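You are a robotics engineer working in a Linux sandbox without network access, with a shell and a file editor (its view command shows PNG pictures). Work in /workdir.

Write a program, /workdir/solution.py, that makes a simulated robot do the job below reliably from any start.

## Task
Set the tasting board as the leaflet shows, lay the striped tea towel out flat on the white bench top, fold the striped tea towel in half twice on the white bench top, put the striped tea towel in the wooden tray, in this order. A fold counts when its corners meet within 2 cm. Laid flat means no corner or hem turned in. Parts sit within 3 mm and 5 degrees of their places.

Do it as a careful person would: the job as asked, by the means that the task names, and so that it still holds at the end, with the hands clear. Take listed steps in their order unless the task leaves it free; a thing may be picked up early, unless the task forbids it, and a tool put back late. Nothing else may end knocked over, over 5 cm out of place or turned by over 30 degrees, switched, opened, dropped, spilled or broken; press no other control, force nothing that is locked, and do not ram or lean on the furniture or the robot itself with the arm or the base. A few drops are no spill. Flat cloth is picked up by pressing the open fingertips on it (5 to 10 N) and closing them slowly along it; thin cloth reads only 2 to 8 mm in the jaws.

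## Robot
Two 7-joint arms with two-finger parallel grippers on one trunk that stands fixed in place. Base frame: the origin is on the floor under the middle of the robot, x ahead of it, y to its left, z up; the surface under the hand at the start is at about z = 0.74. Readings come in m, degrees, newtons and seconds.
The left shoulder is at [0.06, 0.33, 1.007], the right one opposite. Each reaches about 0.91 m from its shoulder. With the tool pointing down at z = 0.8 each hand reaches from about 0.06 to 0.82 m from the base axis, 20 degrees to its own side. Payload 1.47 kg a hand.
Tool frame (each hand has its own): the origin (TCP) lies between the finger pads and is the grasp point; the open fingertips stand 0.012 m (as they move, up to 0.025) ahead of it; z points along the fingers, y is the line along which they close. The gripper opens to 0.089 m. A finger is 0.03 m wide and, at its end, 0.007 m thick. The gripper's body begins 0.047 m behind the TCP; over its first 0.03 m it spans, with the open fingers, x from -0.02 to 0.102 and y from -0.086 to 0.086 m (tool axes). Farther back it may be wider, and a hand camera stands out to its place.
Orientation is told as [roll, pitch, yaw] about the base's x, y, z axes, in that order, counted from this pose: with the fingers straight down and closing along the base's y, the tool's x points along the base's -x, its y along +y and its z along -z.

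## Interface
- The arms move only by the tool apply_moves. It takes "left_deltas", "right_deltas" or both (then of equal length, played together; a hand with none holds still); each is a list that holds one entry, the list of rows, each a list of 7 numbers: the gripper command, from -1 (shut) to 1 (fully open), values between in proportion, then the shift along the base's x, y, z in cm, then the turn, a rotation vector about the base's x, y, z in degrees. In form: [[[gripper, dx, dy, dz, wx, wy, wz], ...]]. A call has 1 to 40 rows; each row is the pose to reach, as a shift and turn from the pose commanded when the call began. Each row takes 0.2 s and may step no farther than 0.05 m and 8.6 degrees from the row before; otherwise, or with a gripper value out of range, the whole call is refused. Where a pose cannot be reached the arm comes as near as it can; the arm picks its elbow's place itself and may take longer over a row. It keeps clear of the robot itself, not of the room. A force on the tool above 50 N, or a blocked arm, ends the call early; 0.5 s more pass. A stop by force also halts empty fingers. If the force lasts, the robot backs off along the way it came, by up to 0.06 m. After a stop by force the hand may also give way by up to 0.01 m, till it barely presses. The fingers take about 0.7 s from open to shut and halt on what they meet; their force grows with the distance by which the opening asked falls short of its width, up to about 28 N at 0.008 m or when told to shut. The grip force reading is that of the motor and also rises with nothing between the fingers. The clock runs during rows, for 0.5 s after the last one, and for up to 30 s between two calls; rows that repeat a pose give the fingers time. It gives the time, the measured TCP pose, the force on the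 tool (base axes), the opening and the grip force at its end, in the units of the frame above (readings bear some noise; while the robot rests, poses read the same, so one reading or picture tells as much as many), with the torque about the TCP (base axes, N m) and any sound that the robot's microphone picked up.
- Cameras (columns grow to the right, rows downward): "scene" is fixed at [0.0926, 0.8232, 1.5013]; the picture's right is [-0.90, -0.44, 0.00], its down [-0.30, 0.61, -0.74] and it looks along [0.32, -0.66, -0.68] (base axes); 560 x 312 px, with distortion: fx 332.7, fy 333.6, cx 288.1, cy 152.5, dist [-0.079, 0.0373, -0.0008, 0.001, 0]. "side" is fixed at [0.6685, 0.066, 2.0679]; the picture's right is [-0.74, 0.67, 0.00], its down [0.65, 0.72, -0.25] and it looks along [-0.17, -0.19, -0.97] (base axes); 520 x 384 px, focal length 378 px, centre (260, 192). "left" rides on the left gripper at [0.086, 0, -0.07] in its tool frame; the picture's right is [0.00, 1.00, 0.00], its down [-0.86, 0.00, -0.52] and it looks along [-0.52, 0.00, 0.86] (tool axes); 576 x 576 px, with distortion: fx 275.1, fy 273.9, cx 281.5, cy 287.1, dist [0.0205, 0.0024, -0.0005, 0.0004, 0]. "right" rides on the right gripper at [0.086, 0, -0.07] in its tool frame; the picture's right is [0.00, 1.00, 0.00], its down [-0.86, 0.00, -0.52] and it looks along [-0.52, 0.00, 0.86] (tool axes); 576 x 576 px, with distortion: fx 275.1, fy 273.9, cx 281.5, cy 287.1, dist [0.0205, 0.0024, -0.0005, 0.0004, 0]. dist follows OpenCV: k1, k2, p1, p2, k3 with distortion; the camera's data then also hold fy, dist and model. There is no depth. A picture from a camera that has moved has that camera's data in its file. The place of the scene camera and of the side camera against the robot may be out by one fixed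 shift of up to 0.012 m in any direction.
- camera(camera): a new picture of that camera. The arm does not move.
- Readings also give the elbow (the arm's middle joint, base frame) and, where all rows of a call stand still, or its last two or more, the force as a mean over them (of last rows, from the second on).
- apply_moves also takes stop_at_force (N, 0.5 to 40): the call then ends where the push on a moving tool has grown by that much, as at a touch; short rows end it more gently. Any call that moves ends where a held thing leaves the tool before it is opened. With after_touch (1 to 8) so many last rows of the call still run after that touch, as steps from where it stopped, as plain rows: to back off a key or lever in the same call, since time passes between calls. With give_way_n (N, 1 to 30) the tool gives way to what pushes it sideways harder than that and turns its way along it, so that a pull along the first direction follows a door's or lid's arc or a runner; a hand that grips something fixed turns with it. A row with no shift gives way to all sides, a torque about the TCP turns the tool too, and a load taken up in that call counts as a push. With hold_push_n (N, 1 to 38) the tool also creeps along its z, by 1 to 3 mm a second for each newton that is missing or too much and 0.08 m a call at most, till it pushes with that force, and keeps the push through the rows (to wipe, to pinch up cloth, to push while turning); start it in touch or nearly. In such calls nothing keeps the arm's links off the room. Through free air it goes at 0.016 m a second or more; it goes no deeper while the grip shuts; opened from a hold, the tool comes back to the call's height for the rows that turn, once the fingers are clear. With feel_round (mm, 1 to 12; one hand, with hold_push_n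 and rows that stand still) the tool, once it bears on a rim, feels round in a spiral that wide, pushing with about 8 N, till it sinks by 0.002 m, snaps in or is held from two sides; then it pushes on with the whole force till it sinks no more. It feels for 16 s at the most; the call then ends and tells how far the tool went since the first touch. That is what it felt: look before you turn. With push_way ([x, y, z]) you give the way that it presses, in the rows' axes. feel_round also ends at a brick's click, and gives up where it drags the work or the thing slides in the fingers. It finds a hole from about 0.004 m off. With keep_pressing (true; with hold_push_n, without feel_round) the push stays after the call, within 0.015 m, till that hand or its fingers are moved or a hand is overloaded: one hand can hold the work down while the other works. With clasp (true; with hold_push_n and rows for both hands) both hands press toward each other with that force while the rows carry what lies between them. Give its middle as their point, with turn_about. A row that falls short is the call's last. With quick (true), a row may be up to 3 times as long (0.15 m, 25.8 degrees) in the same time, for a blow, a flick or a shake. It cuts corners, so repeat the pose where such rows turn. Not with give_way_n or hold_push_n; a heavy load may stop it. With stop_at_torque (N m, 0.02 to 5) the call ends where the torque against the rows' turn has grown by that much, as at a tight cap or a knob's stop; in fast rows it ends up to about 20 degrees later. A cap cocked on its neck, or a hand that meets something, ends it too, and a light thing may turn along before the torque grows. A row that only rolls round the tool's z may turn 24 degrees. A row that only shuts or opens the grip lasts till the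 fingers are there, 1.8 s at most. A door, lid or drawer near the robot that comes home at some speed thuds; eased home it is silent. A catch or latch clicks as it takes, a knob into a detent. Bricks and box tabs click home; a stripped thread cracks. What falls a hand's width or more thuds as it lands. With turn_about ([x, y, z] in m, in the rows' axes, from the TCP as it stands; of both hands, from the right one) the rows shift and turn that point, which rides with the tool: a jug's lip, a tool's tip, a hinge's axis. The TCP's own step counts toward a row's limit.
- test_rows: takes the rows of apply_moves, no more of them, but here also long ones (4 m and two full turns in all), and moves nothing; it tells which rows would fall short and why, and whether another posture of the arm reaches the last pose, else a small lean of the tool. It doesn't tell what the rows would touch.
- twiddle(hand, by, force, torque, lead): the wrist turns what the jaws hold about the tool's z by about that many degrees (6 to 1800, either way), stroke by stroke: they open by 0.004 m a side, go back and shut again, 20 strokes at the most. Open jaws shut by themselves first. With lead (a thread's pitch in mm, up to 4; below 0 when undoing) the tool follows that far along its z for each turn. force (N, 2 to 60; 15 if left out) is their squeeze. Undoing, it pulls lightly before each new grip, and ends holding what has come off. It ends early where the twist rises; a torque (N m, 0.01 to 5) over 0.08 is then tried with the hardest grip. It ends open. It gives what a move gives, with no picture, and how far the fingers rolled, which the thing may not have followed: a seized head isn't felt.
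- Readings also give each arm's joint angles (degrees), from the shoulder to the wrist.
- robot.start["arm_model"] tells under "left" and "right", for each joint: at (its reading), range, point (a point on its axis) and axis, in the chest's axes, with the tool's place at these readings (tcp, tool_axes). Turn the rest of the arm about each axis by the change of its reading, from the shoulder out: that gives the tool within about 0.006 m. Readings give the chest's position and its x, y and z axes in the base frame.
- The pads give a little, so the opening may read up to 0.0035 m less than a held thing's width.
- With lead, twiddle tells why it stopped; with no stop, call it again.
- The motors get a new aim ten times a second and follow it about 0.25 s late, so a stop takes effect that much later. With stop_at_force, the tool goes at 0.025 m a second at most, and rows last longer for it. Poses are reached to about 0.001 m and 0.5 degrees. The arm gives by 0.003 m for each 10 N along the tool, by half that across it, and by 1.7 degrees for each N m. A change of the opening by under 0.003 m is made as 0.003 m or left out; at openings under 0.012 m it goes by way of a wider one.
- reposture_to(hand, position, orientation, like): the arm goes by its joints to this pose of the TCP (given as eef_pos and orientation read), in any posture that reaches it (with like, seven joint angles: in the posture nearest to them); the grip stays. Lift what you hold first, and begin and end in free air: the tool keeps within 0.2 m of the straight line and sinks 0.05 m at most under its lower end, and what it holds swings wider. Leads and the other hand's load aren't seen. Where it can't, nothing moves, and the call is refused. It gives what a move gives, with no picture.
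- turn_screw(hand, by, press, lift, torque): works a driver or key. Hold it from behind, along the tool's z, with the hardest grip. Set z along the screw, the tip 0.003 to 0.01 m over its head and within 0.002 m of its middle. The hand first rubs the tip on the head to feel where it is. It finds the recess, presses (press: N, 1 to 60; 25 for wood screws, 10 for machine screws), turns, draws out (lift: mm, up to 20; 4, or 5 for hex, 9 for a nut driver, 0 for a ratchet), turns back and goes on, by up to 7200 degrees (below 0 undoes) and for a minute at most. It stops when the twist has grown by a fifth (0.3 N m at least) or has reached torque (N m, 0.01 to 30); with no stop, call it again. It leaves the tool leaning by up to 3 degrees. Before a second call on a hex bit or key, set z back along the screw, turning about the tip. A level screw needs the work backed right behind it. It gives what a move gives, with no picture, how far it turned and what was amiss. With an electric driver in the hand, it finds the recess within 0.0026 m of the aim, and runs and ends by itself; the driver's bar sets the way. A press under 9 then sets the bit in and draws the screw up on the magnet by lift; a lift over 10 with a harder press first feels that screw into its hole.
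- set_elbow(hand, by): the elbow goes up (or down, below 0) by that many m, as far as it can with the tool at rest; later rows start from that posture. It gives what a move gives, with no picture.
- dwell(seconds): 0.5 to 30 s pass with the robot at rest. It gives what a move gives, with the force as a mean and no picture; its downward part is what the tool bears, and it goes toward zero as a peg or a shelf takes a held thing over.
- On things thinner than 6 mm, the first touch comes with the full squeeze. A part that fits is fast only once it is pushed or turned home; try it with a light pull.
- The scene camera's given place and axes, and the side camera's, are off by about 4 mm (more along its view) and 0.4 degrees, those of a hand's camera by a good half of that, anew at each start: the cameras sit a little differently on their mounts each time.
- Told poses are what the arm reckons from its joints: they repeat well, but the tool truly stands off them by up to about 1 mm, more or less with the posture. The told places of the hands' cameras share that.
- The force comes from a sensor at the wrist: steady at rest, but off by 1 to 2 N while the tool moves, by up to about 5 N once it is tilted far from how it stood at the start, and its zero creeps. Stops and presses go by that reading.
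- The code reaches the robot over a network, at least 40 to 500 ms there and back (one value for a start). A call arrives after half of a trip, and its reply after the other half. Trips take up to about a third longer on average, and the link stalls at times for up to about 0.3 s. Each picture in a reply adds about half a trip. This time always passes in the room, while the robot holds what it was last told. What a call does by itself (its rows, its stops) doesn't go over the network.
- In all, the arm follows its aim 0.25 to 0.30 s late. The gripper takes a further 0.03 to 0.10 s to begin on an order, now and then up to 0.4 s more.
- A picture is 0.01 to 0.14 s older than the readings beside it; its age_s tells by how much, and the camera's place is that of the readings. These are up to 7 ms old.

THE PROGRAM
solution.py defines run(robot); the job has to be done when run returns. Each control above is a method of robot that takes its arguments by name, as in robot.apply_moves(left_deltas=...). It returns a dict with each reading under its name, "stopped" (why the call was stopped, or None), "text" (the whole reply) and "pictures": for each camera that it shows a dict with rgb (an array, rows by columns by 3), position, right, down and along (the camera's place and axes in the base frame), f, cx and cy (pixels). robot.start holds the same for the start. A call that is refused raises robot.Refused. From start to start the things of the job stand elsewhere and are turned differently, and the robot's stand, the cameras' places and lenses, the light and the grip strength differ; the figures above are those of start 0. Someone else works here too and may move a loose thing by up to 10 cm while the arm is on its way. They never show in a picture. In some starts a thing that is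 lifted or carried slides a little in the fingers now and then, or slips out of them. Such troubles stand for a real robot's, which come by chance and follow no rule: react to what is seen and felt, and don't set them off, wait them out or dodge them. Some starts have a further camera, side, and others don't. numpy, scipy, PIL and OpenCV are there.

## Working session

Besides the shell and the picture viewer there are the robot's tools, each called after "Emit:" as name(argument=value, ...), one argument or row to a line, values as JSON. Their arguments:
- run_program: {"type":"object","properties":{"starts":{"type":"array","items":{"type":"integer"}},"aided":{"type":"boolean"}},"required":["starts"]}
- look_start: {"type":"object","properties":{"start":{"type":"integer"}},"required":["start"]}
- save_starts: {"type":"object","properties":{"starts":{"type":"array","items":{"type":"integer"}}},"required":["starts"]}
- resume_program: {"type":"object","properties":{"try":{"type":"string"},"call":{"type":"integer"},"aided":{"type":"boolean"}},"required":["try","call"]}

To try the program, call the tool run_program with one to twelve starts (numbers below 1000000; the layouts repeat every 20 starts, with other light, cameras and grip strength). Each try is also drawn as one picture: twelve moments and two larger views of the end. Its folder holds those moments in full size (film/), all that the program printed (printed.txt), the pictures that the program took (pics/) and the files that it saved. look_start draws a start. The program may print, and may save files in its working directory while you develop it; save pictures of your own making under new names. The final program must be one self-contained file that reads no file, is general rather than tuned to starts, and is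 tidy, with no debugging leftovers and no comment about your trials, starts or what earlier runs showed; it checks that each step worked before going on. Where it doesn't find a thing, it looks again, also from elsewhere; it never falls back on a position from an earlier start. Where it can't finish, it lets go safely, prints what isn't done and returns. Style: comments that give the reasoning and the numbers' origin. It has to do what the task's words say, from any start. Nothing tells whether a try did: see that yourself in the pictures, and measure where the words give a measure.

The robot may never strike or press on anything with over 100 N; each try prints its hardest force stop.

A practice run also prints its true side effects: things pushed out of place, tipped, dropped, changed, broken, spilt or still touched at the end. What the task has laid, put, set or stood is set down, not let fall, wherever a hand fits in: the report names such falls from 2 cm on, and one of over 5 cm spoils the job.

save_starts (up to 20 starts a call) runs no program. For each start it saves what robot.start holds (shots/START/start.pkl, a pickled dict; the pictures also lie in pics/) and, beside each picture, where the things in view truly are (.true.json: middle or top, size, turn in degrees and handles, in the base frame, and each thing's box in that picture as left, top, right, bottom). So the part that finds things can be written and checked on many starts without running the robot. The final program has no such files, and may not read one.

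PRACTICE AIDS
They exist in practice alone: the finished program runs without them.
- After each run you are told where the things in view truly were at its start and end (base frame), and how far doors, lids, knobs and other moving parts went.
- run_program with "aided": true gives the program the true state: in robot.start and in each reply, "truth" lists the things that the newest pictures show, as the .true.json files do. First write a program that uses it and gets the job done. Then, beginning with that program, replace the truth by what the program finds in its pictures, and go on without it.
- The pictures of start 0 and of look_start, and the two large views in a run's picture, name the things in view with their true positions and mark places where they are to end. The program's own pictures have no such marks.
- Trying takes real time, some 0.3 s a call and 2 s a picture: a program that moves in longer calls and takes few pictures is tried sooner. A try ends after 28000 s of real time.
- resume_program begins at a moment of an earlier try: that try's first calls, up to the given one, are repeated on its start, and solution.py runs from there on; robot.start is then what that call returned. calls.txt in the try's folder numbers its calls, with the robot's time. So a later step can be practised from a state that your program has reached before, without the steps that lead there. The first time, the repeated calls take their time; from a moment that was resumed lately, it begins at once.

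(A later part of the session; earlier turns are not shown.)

```bash
cd /workdir && ls && ls src dev && wc -l src/*.py && cat mk.sh && cat src/80_fold.py
```

```text
__pycache__
dev
mk.sh
pics
runs
shots
solution.py
src
start0
v
dev:
_bench.py
_p.py
b1.py
b2.py
base0.py
bb.sh
bl.sh
dbg.py
draw.py
e.sh
f1.py
f2.py
fa.py
kin.py
lay.py
ld.py
lg.sh
mock.py
mont.py
ov.py
pin.py
r1.py
r10.py
r11.py
r12.py
r13.py
r14.py
r15.py
r16.py
r17.py
r18.py
r19.py
r2.py
r20.py
r21.py
r3.py
r4.py
r5.py
r6.py
r7.py
r8.py
r9.py
rb.sh
rc.py
rs.py
rs.sh
src_026
src_031
src_032
src_049
src_056
src_058
src_059
src_061
src_062
src_063
src_064
src_065
src_066
src_067
src_071
src_073
t2.py
t3.py
t4.py
t5.py
t6.py
t_b.py
t_diag.py
t_diag2.py
t_edge.py
t_f.py
t_m.py
t_moved.py
t_q.py
t_room.py
t_sep.py
t_sw.py
t_tips.py
t_tray.py
t_trk.py
t_turn.py
tl.sh
ts.sh
vw.py
x1.py
x2.py
x3.py
x4.py
x5.py
x6.py
x7.py
x8.py
x_common.py
xc.py
zc.py
zl.py

src:
10_motion.py
20_camera.py
30_room.py
35_bench.py
40_board.py
50_towel_see.py
60_cloth.py
70_towel.py
80_fold.py
  274 src/10_motion.py
  131 src/20_camera.py
  216 src/30_room.py
  106 src/35_bench.py
  334 src/40_board.py
  137 src/50_towel_see.py
  224 src/60_cloth.py
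  327 src/70_towel.py
  177 src/80_fold.py
 1926 total
#!/bin/bash
cd /workdir; cat src/[1-8]*.py dev/dbg.py "$@" > solution.py; python3 -m py_compile solution.py


# ---------------------------------------------------------------------------- folding the towel

ONCE_FOLDED, TWICE_FOLDED = np.array([0.197, 0.293]), np.array([0.143, 0.197])   # as their blue measures
# A fold is drawn along the bench as it is lowered, so that its free ends trail. These are the
# hands' distances from the end and their heights; the ends at first only brush the ground.
FIRST_TRACK = ((0.24, 0.2), (0.18, 0.155), (0.048, 0.035), (0.013, 0.006), (0.0, 0.006))
SECOND_TRACK = ((0.26, 0.14), (0.245, 0.124), (0.17, 0.114), (0.14, 0.098), (0.048, 0.03), (0.013, 0.006), (0.0, 0.006))
# Where a pile bends up into the jaws, its bottom layer has the longest way and ends up short.
# Fingers that point back by this many degrees take nearly half of that bend out.
ROLL = 40.0
HAND_ROOM = 0.066   # what a hand with that roll needs between the crease and the tray's wall
# The fingertip's way past that wall, its height and the roll; it stays up till the free edge is in.
TRAY_TRACK = ((0.14, 0.05, ROLL), (0.164, 0.012, 25.0))


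def crease_side(shape, way):
    """The way out over that long side of the twice folded towel which lies about this way."""
    return shape.axes[0] * np.sign(shape.axes[0] @ way)


def raking(xy, up, yaw, gap=0.0, roll=ROLL):
    """The right hand, rolled to its own right, with its lower fingertip at xy and this far above the bench."""
    back, sin, cos = direction(yaw - 90.0), np.sin(np.radians(roll)), np.cos(np.radians(roll))
    # The finger is 7 mm thick, and it is its outer edge that is lowest.
    return in_reach("right", Pose(xy + (gap / 2 * cos - fingertip(gap) * sin) * back,
                                  BENCH_Z + up + (gap / 2 + 0.007) * sin + fingertip(gap) * cos, yaw, roll * back, gap))


class TowelFolder:
    """Each fold is made by pinching both ends of the crease and lifting: the halves fall together."""

    def __init__(self, spreader):
        self.spreader, self.bench = spreader, spreader.bench
        self.arms, self.hands = spreader.arms, spreader.hands

    def calibrate(self, middle):
        """Sees the flat towel from three sides; that tells how the right camera sits."""
        self.arms.mount["right"] = np.zeros(6)
        views = [self.spreader.see("right", middle, z, yaw) for yaw, z in ((180, 1.08), (270, 1.13), (90, 1.13))]
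        if not all(v.found and v.is_spread for v in views):
            raise Failed("the towel no longer lies flat")
        self.arms.mount["right"], corners = fit_mount([(v.plan.pic, v.quadrangle()) for v in views], BENCH_Z + 0.002)
        log('mount',self.arms.mount['right']); dcorners(self,corners)
        return corners

    def square_up(self, corners):
        """Hanging by one diagonal leaves the weave askew; a pull on the other one rights it."""
        for _ in range(3):
            short, long = sorted((corners[0::2], corners[1::2]), key=lambda ends: dist(*ends))
            lack = dist(*long) - dist(*short)
            log('LOOK lack',lack,tsum(self.spreader))
            if lack < 0.007:
                break
            ends = dict(zip(HANDS, sorted(short, key=lambda c: -c[1])))
            out = {h: unit(ends[h] - ends[OTHER[h]]) for h in HANDS}
            shifts = {h: lack / 2 * out[h] for h in HANDS}
            insets = np.arange(0.045, 0.15, 0.015)
            poses = {h: self.hands.sliding_pose(h, ends[h] - np.outer(insets, out[h]), shifts[h]) for h in HANDS}
            if not all(poses.values()) or room_between(*poses.values()) < 0.015:
                break
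            self.hands.slide(poses, shifts)
            corners = self.spreader.look().quadrangle()
        return corners

    def plan_line(self, line, gap):
        way = direction(line.heading)
        spots = dict(zip(HANDS, (line.middle + line.span / 2 * way, line.middle - line.span / 2 * way)))
        poses = self.hands.plan({h: self.hands.pinch_choices(h, xy, [line.heading + line.flips[h]], gap)
                                 for h, xy in spots.items()})
        if not poses:
            raise Failed("the towel's middle is out of reach")
        return poses

    def free_track(self, line, way, track, size, lean=(0.0, 0.0)):
        """The poses that lay a fold of this size behind the line, clear of what stands about."""
        options = []
        for shift in 0.012 * np.array([(x, y) for x in (-1, 0, 1) for y in range(-3, 2)]):
            end = line.middle + shift
            stations = [line.but(middle=end - back * way).holding(TOUCH_Z + up, lean) for back, up in track]
            cloth = Block(end - size[0] / 2 * way, BENCH_Z, size, heading(way)).corners
            points = [hand_points(p) for s in stations for p in s.values()]
            points += [(*xy, BENCH_Z) for xy in np.linspace(cloth, np.roll(cloth, 1, 0), 20).reshape(-1, 2)]
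            room = min(self.bench.clearance(np.vstack(points)), cloth[:, 0].min() - self.bench.edge, 0.01)
            options.append((room - 0.1 * np.linalg.norm(shift), stations))
        log('track',max(o[0] for o in options),np.argmax([o[0] for o in options]))
        return max(options, key=lambda o: o[0])[1]

    def lay_crease(self, stations, way, by):
        """Takes the held crease through these poses, and lets it go so that it falls this way."""
        self.hands.follow(stations[:1], step=0.025)
        self.arms.settle(stations[0])
        rel=frame(self,None,-way,left_of(way)); rel('hanging'); log(*[self.arms.gap(h) for h in stations[0]])
        self.hands.follow(stations[1:], step=0.017, rest=1)
        self.arms.grip({h: 0.02 for h in stations[0]})
        ahead = {h: p.but(xy=p.xy + by * way, gap=0.02) for h, p in stations[-1].items()}
        self.arms.move({h: [in_reach(h, p.but(z=p.z + up)) for up in (0.02, 0.07)] for h, p in ahead.items()}, step=0.015)
        rel('off')

    def fold_first(self, corners):
        """Lays the short hems together, and leaves the towel turned so that both hands can fold it again."""
        near_right, far_right, far_left, near_left = corners
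        left, right = (near_left + far_left) / 2, (near_right + far_right) / 2
        line = Line((left + right) / 2, heading(left - right), dist(left, right) - 2 * FROM_ACROSS, dict.fromkeys(HANDS, 0.0))
        self.hands.pinch(self.plan_line(line, 0.05))
        self.hands.follow([line.holding(0.82), line.holding(0.985)], step=0.025, rest=1)
        way, origin = direction(240.0), self.spreader.origin
        end = origin + (max(0.19, 0.485 - origin[0]), max(0.19, -0.25 - origin[1])) + 0.085 * way
        self.lay_crease(self.free_track(line.but(middle=end, heading=150.0), way, FIRST_TRACK, ONCE_FOLDED), way, 0.025)

    def fold_second(self, view):
        """Lays the long edges together. Gives the way in which the new crease lies."""
        plan = Plan(view.plan.pic, BENCH_Z + 0.006, view.centre, 0.25)
        shape = TowelView(plan).rectangle()
        out = shape.axes[0] * np.sign(shape.axes[0, 1])
        across, half = left_of(out), shape.size[0] / 2
        rel=frame(self,shape.xy+half*out,-across,out); rel('before')
        # A stripe's edge runs along the very middle, and there alone both layers crease as one.
        spine, hem = (stripe_edge(plan, shape.xy + along * out, across) for along in (0.019 - half, half - 0.021))
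        line = Line((spine + hem) / 2, heading(hem - spine), dist(spine, hem), {"left": 180.0, "right": 0.0})
        poses = {h: p.but(z=p.z + 0.002) for h, p in self.plan_line(line, 0.052).items()}
        self.hands.approach({h: p.but(z=p.z + 0.035) for h, p in poses.items()})
        poses = {h: p.but(xy=stripe_edge(Plan(self.arms.picture(h), plan.z, p.xy, 0.03), p.xy, across))
                 for h, p in poses.items()}
        log('own',*[round(-1e3*(p.xy-shape.xy)@across,1) for p in poses.values()]); self.hands.rel=rel
        self.arms.move({h: p.but(z=p.z + 0.002) for h, p in poses.items()}, step=0.012, rest=2)
        self.hands.pinch_two_layers(poses)
        self.hands.follow([line.holding(0.82), line.holding(0.935)], step=0.025, rest=1); rel('up'); wide(self.arms,'33')
        way, origin = direction(150.0), self.spreader.origin
        end = origin + (max(0.127, 0.44 - origin[0]), 0.226)
        self.lay_crease(self.free_track(line.but(middle=end, heading=60.0), way, SECOND_TRACK, TWICE_FOLDED, -ROLL * way), way, 0.03)
        return way

    def face_tray(self, shape, way):
        """Slides the folded towel, whose crease lies this way, till that faces the tray. Gives the new way."""
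        tray = self.bench.tray
        inward = -tray.axes[0] * np.sign(tray.axes[0, 1])
        turn = wrap(heading(inward) - heading(crease_side(shape, way)))
        goal = tray.xy - (tray.size[0] / 2 + HAND_ROOM + TWICE_FOLDED[0] / 2) * inward
        if abs(turn) > 8 or dist(goal, shape.xy) > 0.012:
            yaw = wind("right", shape.xy, heading(-inward) + 90.0) - turn
            self.hands.swing("right", Pose(shape.xy, TOUCH_Z - 0.004, yaw, gap=0.065), turn, goal)
        return inward

    def take_crease(self, shape, way):
        """Gets the lower finger under the crease, which stands up a little, and lifts it into the jaws."""
        out, arms = crease_side(shape, way), self.arms
        # A white stripe may hide the crease's edge, so its place is measured from the free edge.
        edge = shape.xy + (TWICE_FOLDED[0] - shape.size[0] / 2) * out - 0.01 * left_of(out)
        yaw = wind("right", edge, heading(out) - 90.0)
        start = raking(edge + 0.011 * out, 0.001, yaw, 0.035)
        self.bench.travel({"right": start.but(z=0.9)})
        arms.move({"right": start.but(z=start.z + 0.006)}, step=0.03)
        arms.settle({"right": start})
        arms.move({"right": raking(edge - 0.016 * out, 0.001, yaw, 0.035)}, step=0.006, rest=1); self.rel('under'); wide(arms,'41','right')
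        path = [raking(edge - (0.016 + 0.004 * t) * out, 0.001 + 0.012 * t, yaw, 0.035 - 0.031 * t)
                for t in np.linspace(0, 1, 6)]
        # The arm follows a row later than the fingers do.
        arms.play({"right": [p.but(gap=q.gap) for p, q in zip(path[1:] + path[-1:], path)]})
        arms.grip({"right": 0.0}); log('held',arms.gap('right')); self.rel('shut'); wide(arms,'42','right')
        return edge - 0.02 * out, yaw

    def carry(self, shape, way):
        """Draws the folded towel over the tray's wall by its crease. Hung from one hand, it would sag open."""
        self.rel=frame(self,None,-way,left_of(way)); self.rel('before')
        spot, yaw = self.take_crease(shape, way)
        tray, aside = self.bench.tray, -0.01 * left_of(way)
        wall, along = tray.xy - tray.size[0] / 2 * way + aside, wind("right", tray.xy, heading(way) - 90.0)
        self.hands.follow([{"right": raking(spot, 0.026, yaw)}, {"right": raking(spot + 0.01 * way, 0.056, along)},
                           {"right": raking(wall + 0.02 * way, 0.056, along)}], step=0.015); self.rel('over'); wide(self.arms,'43','right')
        self.hands.follow([{"right": raking(wall + past * way, up, along, roll=roll)} for past, up, roll in TRAY_TRACK],
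                          step=0.015, rest=2); log(self.arms.gap('right'))
        self.arms.grip({"right": 0.02})
        pose = self.arms.pose["right"]
        self.arms.move({"right": [in_reach("right", pose.but(xy=pose.xy + 0.03 * way, z=pose.z + up))
                                  for up in (0.025, 0.07)]}, step=0.015); self.rel('off')
```

```bash
cd /workdir && cat dev/f2.py dev/dbg.py dev/draw.py
```

```text
def lowshot(B,xy,yaw,name,z=0.8,lean=30):
    A=B.arms; p=in_reach('right',Pose(xy,z,wind('right',xy,yaw),lean*direction(yaw)))
    while B.clearance(hand_points(p))<0.005: p=p.but(z=p.z+0.005)
    B.travel({'right':p},rest=2); q=A.picture('right'); cv2.imwrite(f'z{name}.jpg',cv2.resize(q['rgb'][120:400,130:440,::-1][::-1,::-1],None,fx=1.3,fy=1.3,interpolation=cv2.INTER_CUBIC))
def folds(W,F,B,v):
        F.fold_first(F.square_up(F.calibrate(v.centre)))
        v=W.look(); report(W,v,'f1')
        way=F.fold_second(v)
        v=W.look(); report(W,v,'f2')
        B.find_tray(B.look_at('right',B.tray.xy,1.08,180)); log('tray',B.tray.xy,B.tray.yaw,B.tray.size)
        way=F.face_tray(v.rectangle(),way)
        v=W.look(); report(W,v,'sw'); c=max(v.rectangle().corners,key=lambda c:c[1]-c[0]); lowshot(B,c+0.01*direction(135),315,'c1')
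        F.carry(v.rectangle(),way)
        v=W.see('right',B.tray.xy,1.05); dlook(W,v); report(W,v,'tray')
def run(robot):
    S=Spy(robot); A=Arms(S); B=Bench(A)
    PAR.update(tmax=700,taut=1.2)
    try:
        B.survey(); BoardSetter(B).run(); save_bench(B)
        W=TowelSpreader(B); log('TOWEL call',S.n,'origin',W.origin)
        F=TowelFolder(W)
        v=W.spread_out(); log('FLAT',A.reply['clock'],'call',S.n)
        folds(W,F,B,v)
    except Exception as e:
        import traceback; log(traceback.format_exc())

# ---------------- development only ----------------
import time as _time, pickle as _pickle
_T0=_time.time(); _LOG=[]; _N=[0]
def log(*a):
    with open('log.txt','a') as f: f.write(' '.join(np.array2string(x,precision=4,suppress_small=True) if isinstance(x,np.ndarray) else (f'{x:.4g}' if isinstance(x,float) else str(x)) for x in a)+'\n')
def truth(r,name): return [t for t in (r.get('truth') or []) if t['name']==name]
class Spy:
    def __init__(s,robot):
        s.r=robot; s.start=robot.start; s.Refused=robot.Refused; s.n=0; s.truth=robot.start.get('truth')
        if 'left_eef_pos' not in s.start: s.start={**s.start,**s.dwell(seconds=0.5)}
    def __getattr__(s,name):
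        f=getattr(s.r,name)
        def g(**kw):
            r=f(**kw); s.n+=1
            if r.get('truth'): s.truth=r['truth']
            if name=='camera':
                c=kw['camera']; p=r['pictures'][c]
                _pickle.dump({'pic':{k:v for k,v in p.items() if k!='rgb'},'truth':r.get('truth'),'r':{k:v for k,v in r.items() if k not in('pictures','truth','text')}},open(f'c{s.n:03d}_{c}.pkl','wb'))
                log(f'  #{s.n} camera {c}')
            elif name=='test_rows':
                if 'fall short' in r['text']: log(f'  #{s.n} test',r['text'][:260])
            else:
                hs=[h for h in HANDS if h+'_deltas' in kw] or ([kw['hand']] if 'hand' in kw else [])
                extra=[l for l in r['text'].split('\n') if not l.startswith(('clock','left_','right_','chest','left joints','right joints'))]
                o={k:v for k,v in kw.items() if 'deltas' not in k}
                t=truth(r,'striped tea towel')
                log(f"  #{s.n} {r['clock']:.1f}s/{_time.time()-_T0:.0f} {name[:5]}",o or '',*[f"{h[0]} n{len(kw.get(h+'_deltas',[[]])[0])} {r[h+'_eef_pos']} {r[h+'_orientation']} F{r.get(h+'_mean force') or r[h+'_force']} g{r[h+'_finger_gap']}/{r[h+'_gripper_force']} J{[int(j) for j in r[h+'_joint angles']]}" for h in hs],*[e[:230] for e in extra], ('\n        T '+str(t[0]['own_corners'])+' '+str(t[0]['lies_open'])+' '+str(t[0]['top_z'])) if t and globals().get('LOGT') else '')
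            return r
        return g
TN={'brewing cup':'brewing cup','lid':'china lid','bowl':'tasting bowl'}
def near(A,kind,xy):
    T=[t for t in A.robot.truth or [] if t['name']==TN[kind.name]]
    if T:
        t=min(T,key=lambda t:dist(t['centre'][:2],xy)); log('      true',np.array(t['centre'][:2])-xy,'foot',t['foot_top_z'][0],'tilt',t['tilt'])
def tlog(S):
    for t in S.truth or []:
        if t['name'] in('tasting board','brewing cup','china lid','tasting bowl'): log('   true',t['name'],t['centre'],t.get('yaw'),t.get('tilt'),t.get('foot_top_z'))
def draw_view(V,tips=(),C=None,extra=(),txt=''):
    P=V.plan; o=np.clip(P.colour*190,0,255).astype(np.uint8)[...,::-1].copy(); o[~P.seen]//=2
    o=np.ascontiguousarray(o[::-1,::-1]); H,W=o.shape[:2]
    px=lambda q:(int(W-1-(q[1]-P.low[1])/P.cell),int(H-1-(q[0]-P.low[0])/P.cell))
    for t in tips:
        cv2.line(o,px(t.xy),px(t.xy+0.015*t.inward),(0,255,0),2); cv2.putText(o,f'{100*t.match:.0f}',px(t.xy-0.022*t.inward+[-.006,.012]),0,0.6,(0,110,0) if not t.is_open else (200,0,200),2)
    if C is not None:
        for k,c in enumerate(C): cv2.circle(o,px(c),4,(0,0,255),-1); cv2.putText(o,str(k),px(c),0,0.7,(0,0,255),2)
    for q in extra: cv2.circle(o,px(q),10,(255,255,255),2)
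    o=o[130:-130,70:-70].copy(); cv2.putText(o,txt,(3,o.shape[0]-8),0,0.8,(0,0,255),2)
    return o
def tw(W):
    t=truth({'truth':W.arms.robot.truth},'striped tea towel'); return t[0] if t else None
def tsum(W):
    t=tw(W)
    if not t: return ''
    C=np.array(t['own_corners']); S=[dist(C[i,:2],C[j,:2]) for i,j in ((0,1),(2,3),(1,2),(3,0),(0,2),(1,3))]
    return f"open {t['lies_open']} top {t['top_z']} d{[int(round(1e3*x)) for x in S]} z{[int(round(1e3*z-740)) for z in C[:,2]]}".replace(', ',' ')
_K=[0]
def dlook(W,V):
    if not V.found: return log("LOOK nothing")
    _K[0]+=1; t=tw(W)
    cv2.imwrite(f'o{_K[0]:02d}.jpg',draw_view(V,V.tips() if V.found and V.area<0.1 else (),t and t['own_corners'],txt=str(t and t['lies_open'])))
    log('LOOK',_K[0],'call',W.arms.robot.n,tsum(W),'area',V.area,'' if V.whole else 'NOT WHOLE')
def dwhich(W,*spots):
    t=tw(W)
    if t:
        C=np.array(t['own_corners'])[:,:2]
        log('   is',*[f'c{np.argmin(np.linalg.norm(C-s,axis=1))}@{1e3*np.linalg.norm(C-s,axis=1).min():.0f}' for s in spots])
def dcorners(W,corners):
    t=tw(W)
    if t:
        C=np.array(t['own_corners'])[:,:2]
        log('   corner errors',*[tuple(int(round(1e3*v)) for v in c-C[np.argmin(np.linalg.norm(C-c,axis=1))]) for c in corners])
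def dhang(W):
    t=tw(W)
    if t:
        C=np.array(t['own_corners']); m=C.mean(0)
        log('   corners',np.round(m,3),*[str(tuple(int(round(1e3*v)) for v in c-m)).replace(' ','') for c in C])
def save_bench(B):
    _pickle.dump((B.tray.__dict__,B.board.__dict__,B.edge,[b.__dict__ for b in B.leaflet],[(p.kind.name,p.xy,p.foot_z) for p in B.parts],B.arms.mount),open('bench.pkl','wb'))
def load_bench(B,data):
    import base64
    tray,board,B.edge,leaf,parts,B.arms.mount=_pickle.loads(base64.b64decode(data))
    blk=lambda d:Block(d['xy'],d['top'],d['size'],d['yaw'],d['radius'])
    B.tray,B.board,B.leaflet=blk(tray),blk(board),[blk(d) for d in leaf]
    B.parts=[Part({k.name:k for k in (CUP,LID,BOWL)}[n],xy,z) for n,xy,z in parts]
PAR={}
def snap(A,name,hs=('right',)):
    for h in hs:
        p=A.picture(h); cv2.imwrite(f'z{name}{h[0]}.jpg',p['rgb'][200:480,130:440,::-1])
def report(W,v,name):
    t=tw(W); C=np.array(t['own_corners']) if t else np.zeros((4,3))
    D=lambda i,j:int(round(1e3*dist(C[i],C[j])))
    log('RES',name,'pairs',D(0,3),D(1,2),'all',max(D(i,j) for i in range(4) for j in range(4)),'fit',np.round(1e3*v.rectangle().size),'box',np.round(1e3*Block.round_outline(v.outline,0).size)); dhang(W)
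def big(A,name,hand='left'):
    p=A.picture(hand); cv2.imwrite(f'z{name}{hand[0]}.jpg',cv2.resize(p['rgb'][270:420,170:400,::-1],None,fx=2,fy=2,interpolation=cv2.INTER_CUBIC))
def frame(W,o,u,v):
    R=np.array([[*u,0],[*v,0],[0,0,1]]).T
    def rel(name):
        t=tw(W)
        if not t: return
        C=np.array(t['own_corners']); c=np.append(C[:,:2].mean(0) if o is None else o,0.74)
        log('LOOK',name,*[str(tuple(int(round(x)) for x in 1e3*(q-c)@R)).replace(' ','') for q in C])
    return rel

def wide(A,name,hand='left'):
    p=A.picture(hand); cv2.imwrite(f'z{name}{hand[0]}.jpg',cv2.resize(p['rgb'][190:420,130:440,::-1],None,fx=1.6,fy=1.6,interpolation=cv2.INTER_CUBIC))
def closeup(W,v,name):
    c=max(v.rectangle().corners,key=lambda c:c[0]-0.3*c[1]*(name=='c2'))
    W.bench.travel({'right':Pose(c+(-0.03,0),0.83,180)},rest=2); p=W.arms.picture('right'); cv2.imwrite(f'z{name}.jpg',p['rgb'][100:420,130:440,::-1])
```

```bash
cd /workdir && ./mk.sh dev/draw.py dev/f2.py && cat src/70_towel.py
```

```text
# ---------------------------------------------------------------------------- laying the towel out

# A pinch raises a pleat. At a corner it is made this far in from the edge that it runs along
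# and from the other one, so that both fingertips bear fully on the cloth.
FROM_ALONG, FROM_ACROSS = 0.028, 0.019

# The hand's yaw against the hands' line at which the cloth is not twisted, when they hold a
# diagonal and when they hold a short hem; at_corner: it has pinched a corner that lay open.
Grip = namedtuple("Grip", "flip hem_flip at_corner")


# What a flat towel may seem to lack at its four corners, along a side, in length and in width.
# A corner that is turned in by one centimetre shows 9 mm or more.
FLAT_WITHIN = np.array([0.0075] * 4 + [0.008, 0.011, 0.012])


class TowelSpreader:
    def __init__(self, bench):
        self.bench, self.arms, self.hands = bench, bench.arms, ClothHands(bench)
        # The towel has room only with its length along x, in the lane between tray and board.
        # Places on the bench count from the lane's near right corner.
        self.origin = np.array([bench.edge + 0.018, bench.tray.corners[:, 1].max()])
        width = bench.board.corners[:, 1].min() - self.origin[1]
        self.middle = min(width / 2, 0.185)
        self.lane = self.origin + (TOWEL_LENGTH / 2, self.middle)
        self.grips = {}      # of the hands that hold, in the order of taking hold
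        self.tried = []      # the places at which the towel has been picked up
        self.diagonals = 0   # how often it has been laid down by one

    def see(self, hand, middle, z=1.14, yaw=180):
        if self.arms.elbow_is_out(hand):
            self.hands.park(hand)
        pic = self.bench.look_at(hand, middle - 0.03 * direction(yaw), z, yaw)
        return TowelView(Plan(pic, BENCH_Z + 0.002, middle, 0.4))

    def look(self):
        """The whole towel from above, wherever it is."""
        self.bench.rise(HANDS)
        self.hands.park("left")
        middle, z, view = self.lane, 1.14, None
        for aside in ((-0.1, 0.25), (0.0, -0.3), (-0.15, 0.0), (0.0, 0.0)):
            seen = self.see("right", middle, z)
            view = seen if seen.found else view
            if seen.found and seen.whole:
                break
            middle, z = seen.centre if seen.found else self.lane + aside, 1.17
        if view is None:
            raise Failed("the towel was not found")
        dlook(self,view)
        return view

    def spread_out(self):
        """Lays the towel flat, and gives the view that shows it so."""
        flawed, by_hem = 0, False
        for _ in range(16):
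            if self.arms.reply['clock']>PAR['tmax']: break
            try:
                view = self.look()
                if view.is_spread:
                    view = self.wipe_corners(view)
                if view.is_spread:
                    log('faults',np.round(1e3*view.drawn_in()))
                    # Pinches leave creases, so a trace of a curl has to be borne in the end.
                    if (view.drawn_in() < FLAT_WITHIN * (1 + 0.15 * max(flawed - 1, 0))).all():
                        return view
                    flawed += 1
                # A hem that did not spread the towel was a fold. What stays tucked under comes
                # to the top when the towel is turned over.
                hems = self.short_hems(view) if view.is_spread or not by_hem else []
                lay = self.lay_away if view.is_spread and by_hem and flawed % 2 == 0 else self.lay_out
                by_hem = any(self.lay_from(*hem, lay) for hem in hems)
                if not by_hem:
                    self.unfurl(view)
            except Failed as e:
                log('EXC',e)
                by_hem = False
            self.put_down()
        raise Failed("the towel does not lie flat")

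    def wipe_corners(self, view):
        """Wipes out the corners that are turned in. Gives the view after that."""
        corners, wiped = view.quadrangle(), False
        for k, lack in enumerate(view.drawn_in()[:4]):
            inward = unit(unit(corners[k - 1] - corners[k]) + unit(corners[k - 3] - corners[k]))
            # A flap's tip lies as far inside its fold as the corner's place is outside.
            spot, gap = corners[k] + (2 * lack + 0.032) * inward, min(2 * lack + 0.045, 0.086)
            for hand in sorted(HANDS, key=lambda h: dist(SHOULDER[h], spot)) if FLAT_WITHIN[k] < lack < 0.045 else []:
                yaws = sorted((heading(inward) + 90, heading(inward) - 90), key=lambda y: abs(wrap(y - mid_yaw(hand, spot))))
                pins = [Pin(spot, inward, p.yaw, -0.002, p.lean)
                        for _, p in self.hands.pinch_choices(hand, spot - gap / 2 * inward, yaws, gap)]
                pins = [pin for pin in pins if self.bench.clearance(hand_points(pin.pose(gap))) > 0.004]
                if pins:
                    log('WIPE',k,hand[0],lack)
                    self.hands.park(OTHER[hand])
                    self.hands.wipe(hand, pins[0], gap)
                    wiped = True
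                    break
        return self.look() if wiped else view

    def short_hems(self, view):
        """The hems that can be taken: left corner, right corner and the way the towel runs from them."""
        hems = []
        if view.is_spread:
            shape = view.rectangle()
            side = shape.axes[1] * np.sign(shape.axes[1, 0])
            corners = sorted(sorted(shape.corners, key=lambda c: c[0])[:2], key=lambda c: -c[1])
            for k, hem in enumerate((-left_of(side), left_of(side))):
                # A corner that is turned in is taken where the cloth now ends.
                tip = view.outline[np.argmin((view.outline - corners[k]) @ (side + hem))]
                corners[k] = corners[k] if dist(tip, corners[k]) < 0.006 else tip
            hems.append((*corners, side))
        tips = [t for t in view.tips() if t.is_open]
        return hems + [(a.xy, b.xy, unit(a.side + b.side)) for a in tips for b in tips
                       if a.xy[1] > b.xy[1] and a.ends_hem_at(b.xy, 0.27) and b.ends_hem_at(a.xy, 0.27)]

    def lay_from(self, left, right, side, lay):
        """Takes a hem by its corners and lays the towel down so. False if they are out of reach."""
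        way = left_of(side) * np.sign(left_of(side) @ (left - right))
        spots = {"left": left - FROM_ACROSS * way, "right": right + FROM_ACROSS * way}
        poses = self.hands.plan({h: self.hands.pinch_choices(h, xy + FROM_ALONG * side, [heading(way), heading(-way)])
                                 for h, xy in spots.items()})
        if poses:
            log('HEM',lay.__name__); dwhich(self,left,right)
            self.hands.pinch(poses)
            flips = {h: 180.0 * (abs(wrap(p.yaw - heading(way))) > 90) for h, p in poses.items()}
            lay(self.lift(Line.through(poses, flips)))
        return bool(poses)

    def unfurl(self, view):
        """Goes hand over hand from corner to corner, and lays the towel down from a short hem.

        What hangs lowest from any spot is a corner, and from a corner it is the opposite one.
        Held by that diagonal and laid down, the towel shows its other two corners.
        """
        self.take_first(view)
        for count in range(4):
            if not self.trail(*self.grips):
                return
            line = self.draw_taut({h: g.flip for h, g in self.grips.items()})
            # Between the grips at two corners, a long edge measures 0.35 and the diagonal 0.43.
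            if line.span > (0.335 if all(g.at_corner for g in self.grips.values()) else 0.385):
                break
            older, newer = self.grips
            worse = newer if count == 0 and self.grips[older].at_corner else older
            self.hands.follow([line.but(middle=self.lane, span=min(line.span, 0.2)).holding(HANG_Z + 0.03)], 0.04)
            self.let_go(worse)
        else:
            return
        if self.lay_diagonal(line):
            line = self.draw_taut({h: g.hem_flip for h, g in self.grips.items()})
            if line.span < 0.29 and all(g.at_corner for g in self.grips.values()):
                self.lay_out(line)
            elif line.span < 0.29:
                self.lay_away(line)

    def let_go(self, hand):
        self.hands.release([hand])
        del self.grips[hand]

    def take(self, hand, tip, toward, depth=0.022):
        """Pinches a tip, with the pleat pointing toward where the other hand is to hold.

        Of the two triangles that hang from a diagonal, the one beside a pleat curls up. The
        left one is wanted, so at a corner the left hand pleats along the long edge and the
        right hand along the hem. False if the hand cannot get at the tip.
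        """
        spot, turns = tip.xy + depth * tip.inward, (0, 20, -20, 40, -40)
        if tip.is_open:
            toward, across = (tip.side, tip.hem) if hand == "left" else (tip.hem, tip.side)
            spot, turns = tip.xy + FROM_ALONG * across + FROM_ACROSS * toward, (0, 10, -10)
        sense = 1 if hand == "right" else -1
        along = heading(sense * toward)
        hem = heading(sense * tip.hem) if tip.is_open else along
        first = along if abs(wrap(along - hem - 45)) < 90 else along + 180
        yaws = [first + flip + turn for flip in (0, 180) for turn in turns]
        poses = self.hands.plan({hand: self.hands.pinch_choices(hand, spot, yaws)})
        if poses:
            log('take',hand[0],round(100*tip.match),'yaw',round(poses[hand].yaw)); dwhich(self,tip.xy)
            self.hands.pinch(poses)
            flip = 180.0 * (abs(wrap(poses[hand].yaw - along)) > 90)
            # With its camera toward the chest, the hand would have no room at the bench's edge.
            hem_flip = max(wrap(along + flip - hem - 45) + 45, -30.0)
            # What passed for a corner may be a fold's end; its pleat is then twice as thick.
            self.grips[hand] = Grip(flip, hem_flip, tip.is_open and self.arms.gap(hand) < 0.0042)
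        return bool(poses)

    def take_first(self, view):
        """Takes the likeliest corner, with the left hand if it reaches: that one is to keep it."""
        self.grips = {}
        tips = sorted(view.tips(), key=lambda t: sum(dist(t.xy, xy) < 0.015 for xy in self.tried[-3:])
                      - t.match - t.is_open - 1.5 * dist(t.xy, view.centre))
        for tip in tips + [Tip(view.centre, direction(0), 0.0)]:
            for hand in HANDS:
                if self.hands.pinch_choices(hand, tip.xy + 0.02 * tip.inward, range(0, 360, 30)):
                    self.hands.park(OTHER[hand])
                    self.tried.append(tip.xy)
                    # Of a heap, the fingers should get no more than the outermost fold.
                    if self.take(hand, tip, tip.inward, depth=0.012):
                        return
        if self.bench.tray.beside(view.centre) > 0.0:
            raise Failed("the hands cannot get at the towel")
        self.take_from_tray(view)

    def take_from_tray(self, view):
        """Pinches the towel as near its middle as the tray's walls let the hand come."""
        tray = self.bench.tray
        room = tray.size / 2 - 0.06
        spot = tray.xy + np.clip(tray.axes @ (view.centre - tray.xy), -room, room) @ tray.axes
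        self.hands.park("left")
        self.hands.pinch({"right": Pose(spot, TOUCH_Z + 0.02, 180.0, gap=PINCH_GAP)})
        self.grips["right"] = Grip(0.0, 0.0, False)

    def trail(self, hand):
        """Hangs the towel from this hand and draws it out; True once the other hand has its end."""
        # The longest free stretch of the bench runs from behind the tray to before the board.
        start, end = self.origin + {"left": [(0.28, 0.12), (0.03, 0.48)], "right": [(0.11, 0.29), (0.42, -0.04)]}[hand]
        pose, other = self.arms.pose[hand], OTHER[hand]
        stations = [{hand: in_reach(hand, pose.but(z=max(pose.z, 0.95)))}]
        for t, z in ((0.0, 1.27), (0.12, 1.21), (0.85, 0.9), (1.0, 0.83)):
            xy = start + t * (end - start)
            stations.append({hand: in_reach(hand, Pose(xy, z, within_turn(hand, xy, 125.0 + self.grips[hand].flip), gap=0.0))})
        self.hands.park(other)
        self.hands.follow(stations[:2], step=0.04, rest=4)
        self.hands.follow(stations[2:], step=0.04)
        view = self.see(other, start + 0.2 * (end - start))
        log('trail',hand[0]); dlook(self,view)
        tips = [t for t in view.tips() if dist(t.xy, end) > 0.14] if view.found else []
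        tips.sort(key=lambda t: -dist(t.xy, end) - 0.05 * t.match - 0.07 * (t.match > 0.86))
        return any(self.take(other, tip, end - tip.xy) for tip in tips[:3])

    def lift(self, line):
        """Lifts the towel with both hands till it hangs free over the lane. Gives their line."""
        held = line.but(middle=self.origin + (0.1, self.middle), heading=90.0, span=max(line.span, 0.18))
        halfway = line.but(middle=(line.middle + held.middle) / 2, heading=(line.heading + 90.0) / 2)
        self.hands.follow([self.hands.raised(HANDS, 0.04)], step=0.02)
        self.hands.follow([halfway.holding(1.03), held.holding(HANG_Z)], step=0.035, rest=2)
        return held

    def draw_taut(self, flips):
        """Lifts the towel and parts the hands till they feel it pull. Gives their line."""
        line = Line.through(self.arms.pose, flips)
        line = self.lift(line.but(span=0.88 * line.span))   # turning the hands takes up cloth
        self.hands.follow([line.but(span=0.49).holding(HANG_Z)], step=0.003, stop_at_force=PAR['taut'])
        log('span',Line.through(self.arms.pose,flips).span,*[h[0]+str(int(flips[h]))+'uc'[int(g.at_corner)] for h,g in self.grips.items()])
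        return line.but(span=Line.through(self.arms.pose, flips).span - 0.003)

    def lay(self, line, y, track):
        """Lays the hanging towel down. track: the hands' x in the lane and height over the bench."""
        stations = [self.hands.clear(line.but(middle=self.origin + (x, y)).holding(TOUCH_Z + up)) for x, up in track]
        self.hands.follow(stations[:1], step=0.03, rest=4)
        self.hands.follow(stations[1:])

    def lay_diagonal(self, line):
        """Lays down the two triangles, 0.235 deep, that hang from a diagonal.

        True once the right hand has the tip of the left one; else both hands have let go.
        """
        # The right hand stops above the tray, so that the left tip stays clear of the board.
        deeper = 0.0 if line.span > 0.385 else 0.05
        self.lay(line, 0.16, [(0.33 + deeper, 0.26 + deeper), (0.25 + deeper, 0.2 + deeper), (0.06, 0.035)])
        self.let_go("right")
        view = self.see("right", self.origin + (0.2, 0.17))
        dlook(self,view)
        self.diagonals += 1
        held = self.arms.pose["left"].xy
        tips = view.tips() if view.found else []
        for tip in tips:
            tip.is_open = tip.match > 0.6 and tip.ends_hem_at(held, 0.15 if tip.match > 0.8 else 0.185)
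            if tip.is_open and self.take("right", tip, tip.hem):
                return True
        # A tip that has curled up is known by its place. Pinching it creases it for good, so the
        # other diagonal is tried first.
        tips = [t for t in tips if 0.15 < dist(t.xy, held) < 0.29 and -53 < heading(t.xy - held) < 0]
        tips.sort(key=lambda t: -t.xy @ direction(20) - 0.05 * t.match)
        for tip in tips[:1] if self.diagonals > 1 else []:
            log('by place')
            if self.take("right", tip, unit(held - tip.xy)):
                return True
        self.arms.move(self.hands.clear({"left": in_reach("left", self.arms.pose["left"].but(z=TOUCH_Z + 0.01))}))
        self.let_go("left")
        return False

    def lay_away(self, line):
        """Draws the free hem up over the bench's edge, which smooths it; it stays within reach."""
        start = max(-0.045, 0.19 - self.origin[0])
        self.lay(line, self.middle - 0.015, [(start, 0.415), (start, 0.345), (0.108, 0.255), (0.338, 0.035), (0.378, 0.008)])
        self.hands.release(HANDS, 0.03)

    def lay_out(self, line):
        """Lays the towel down from a short hem, the free hem first and at the far end.

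        Let go on the bench, the held hem would stay pleated. So it is let go beyond the
        bench's edge, where it falls straight, and the towel is then drawn back on.
        """
        self.lay(line, self.middle, [(0.43, 0.385), (0.32, 0.325), (0.03, 0.04), (-0.035, 0.02)])
        self.hands.release(HANDS)
        self.draw_on(self.look())

    def draw_on(self, view):
        """Draws the towel by its far hem till all of it lies on the bench."""
        shape = view.rectangle()
        far = sorted(sorted(shape.corners, key=lambda c: -c[0])[:2], key=lambda c: -c[1])
        shift = np.array([self.origin[0] + TOWEL_LENGTH + 0.002 - np.mean(far, 0)[0], 0.0])
        insets = np.arange(0.045, 0.2, 0.015)
        poses = {h: self.hands.sliding_pose(h, corner + np.outer(insets, unit(shape.xy - corner)), shift)
                 for h, corner in zip(HANDS, far)}
        if not all(poses.values()) or room_between(*poses.values()) < 0.015:
            poses = {"right": self.hands.sliding_pose("right", np.mean(far, 0) - np.outer(insets - 0.02, (1, 0)), shift)}
        log('slide',shift[0],len(poses))
        if all(poses.values()):
            self.hands.slide(poses, dict.fromkeys(poses, shift))

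    def put_down(self):
        """Lowers what the hands still hold over the lane and lets go."""
        holders = self.hands.holders
        if len(holders) == 2:
            self.arms.grip({holders.pop(): 0.045})
        for hand in holders:
            self.bench.rise([OTHER[hand]])
            self.hands.park(OTHER[hand])
            pose = self.arms.pose[hand]
            xy = np.clip(pose.xy, self.lane - (0.1, 0.05), self.lane + (0.1, 0.05))
            self.arms.move({hand: [in_reach(hand, Pose(xy, z, within_turn(hand, xy, pose.yaw), gap=0.0))
                                   for z in (max(pose.z, 0.87), 0.79)]}, step=0.03)
            self.hands.release([hand])
```

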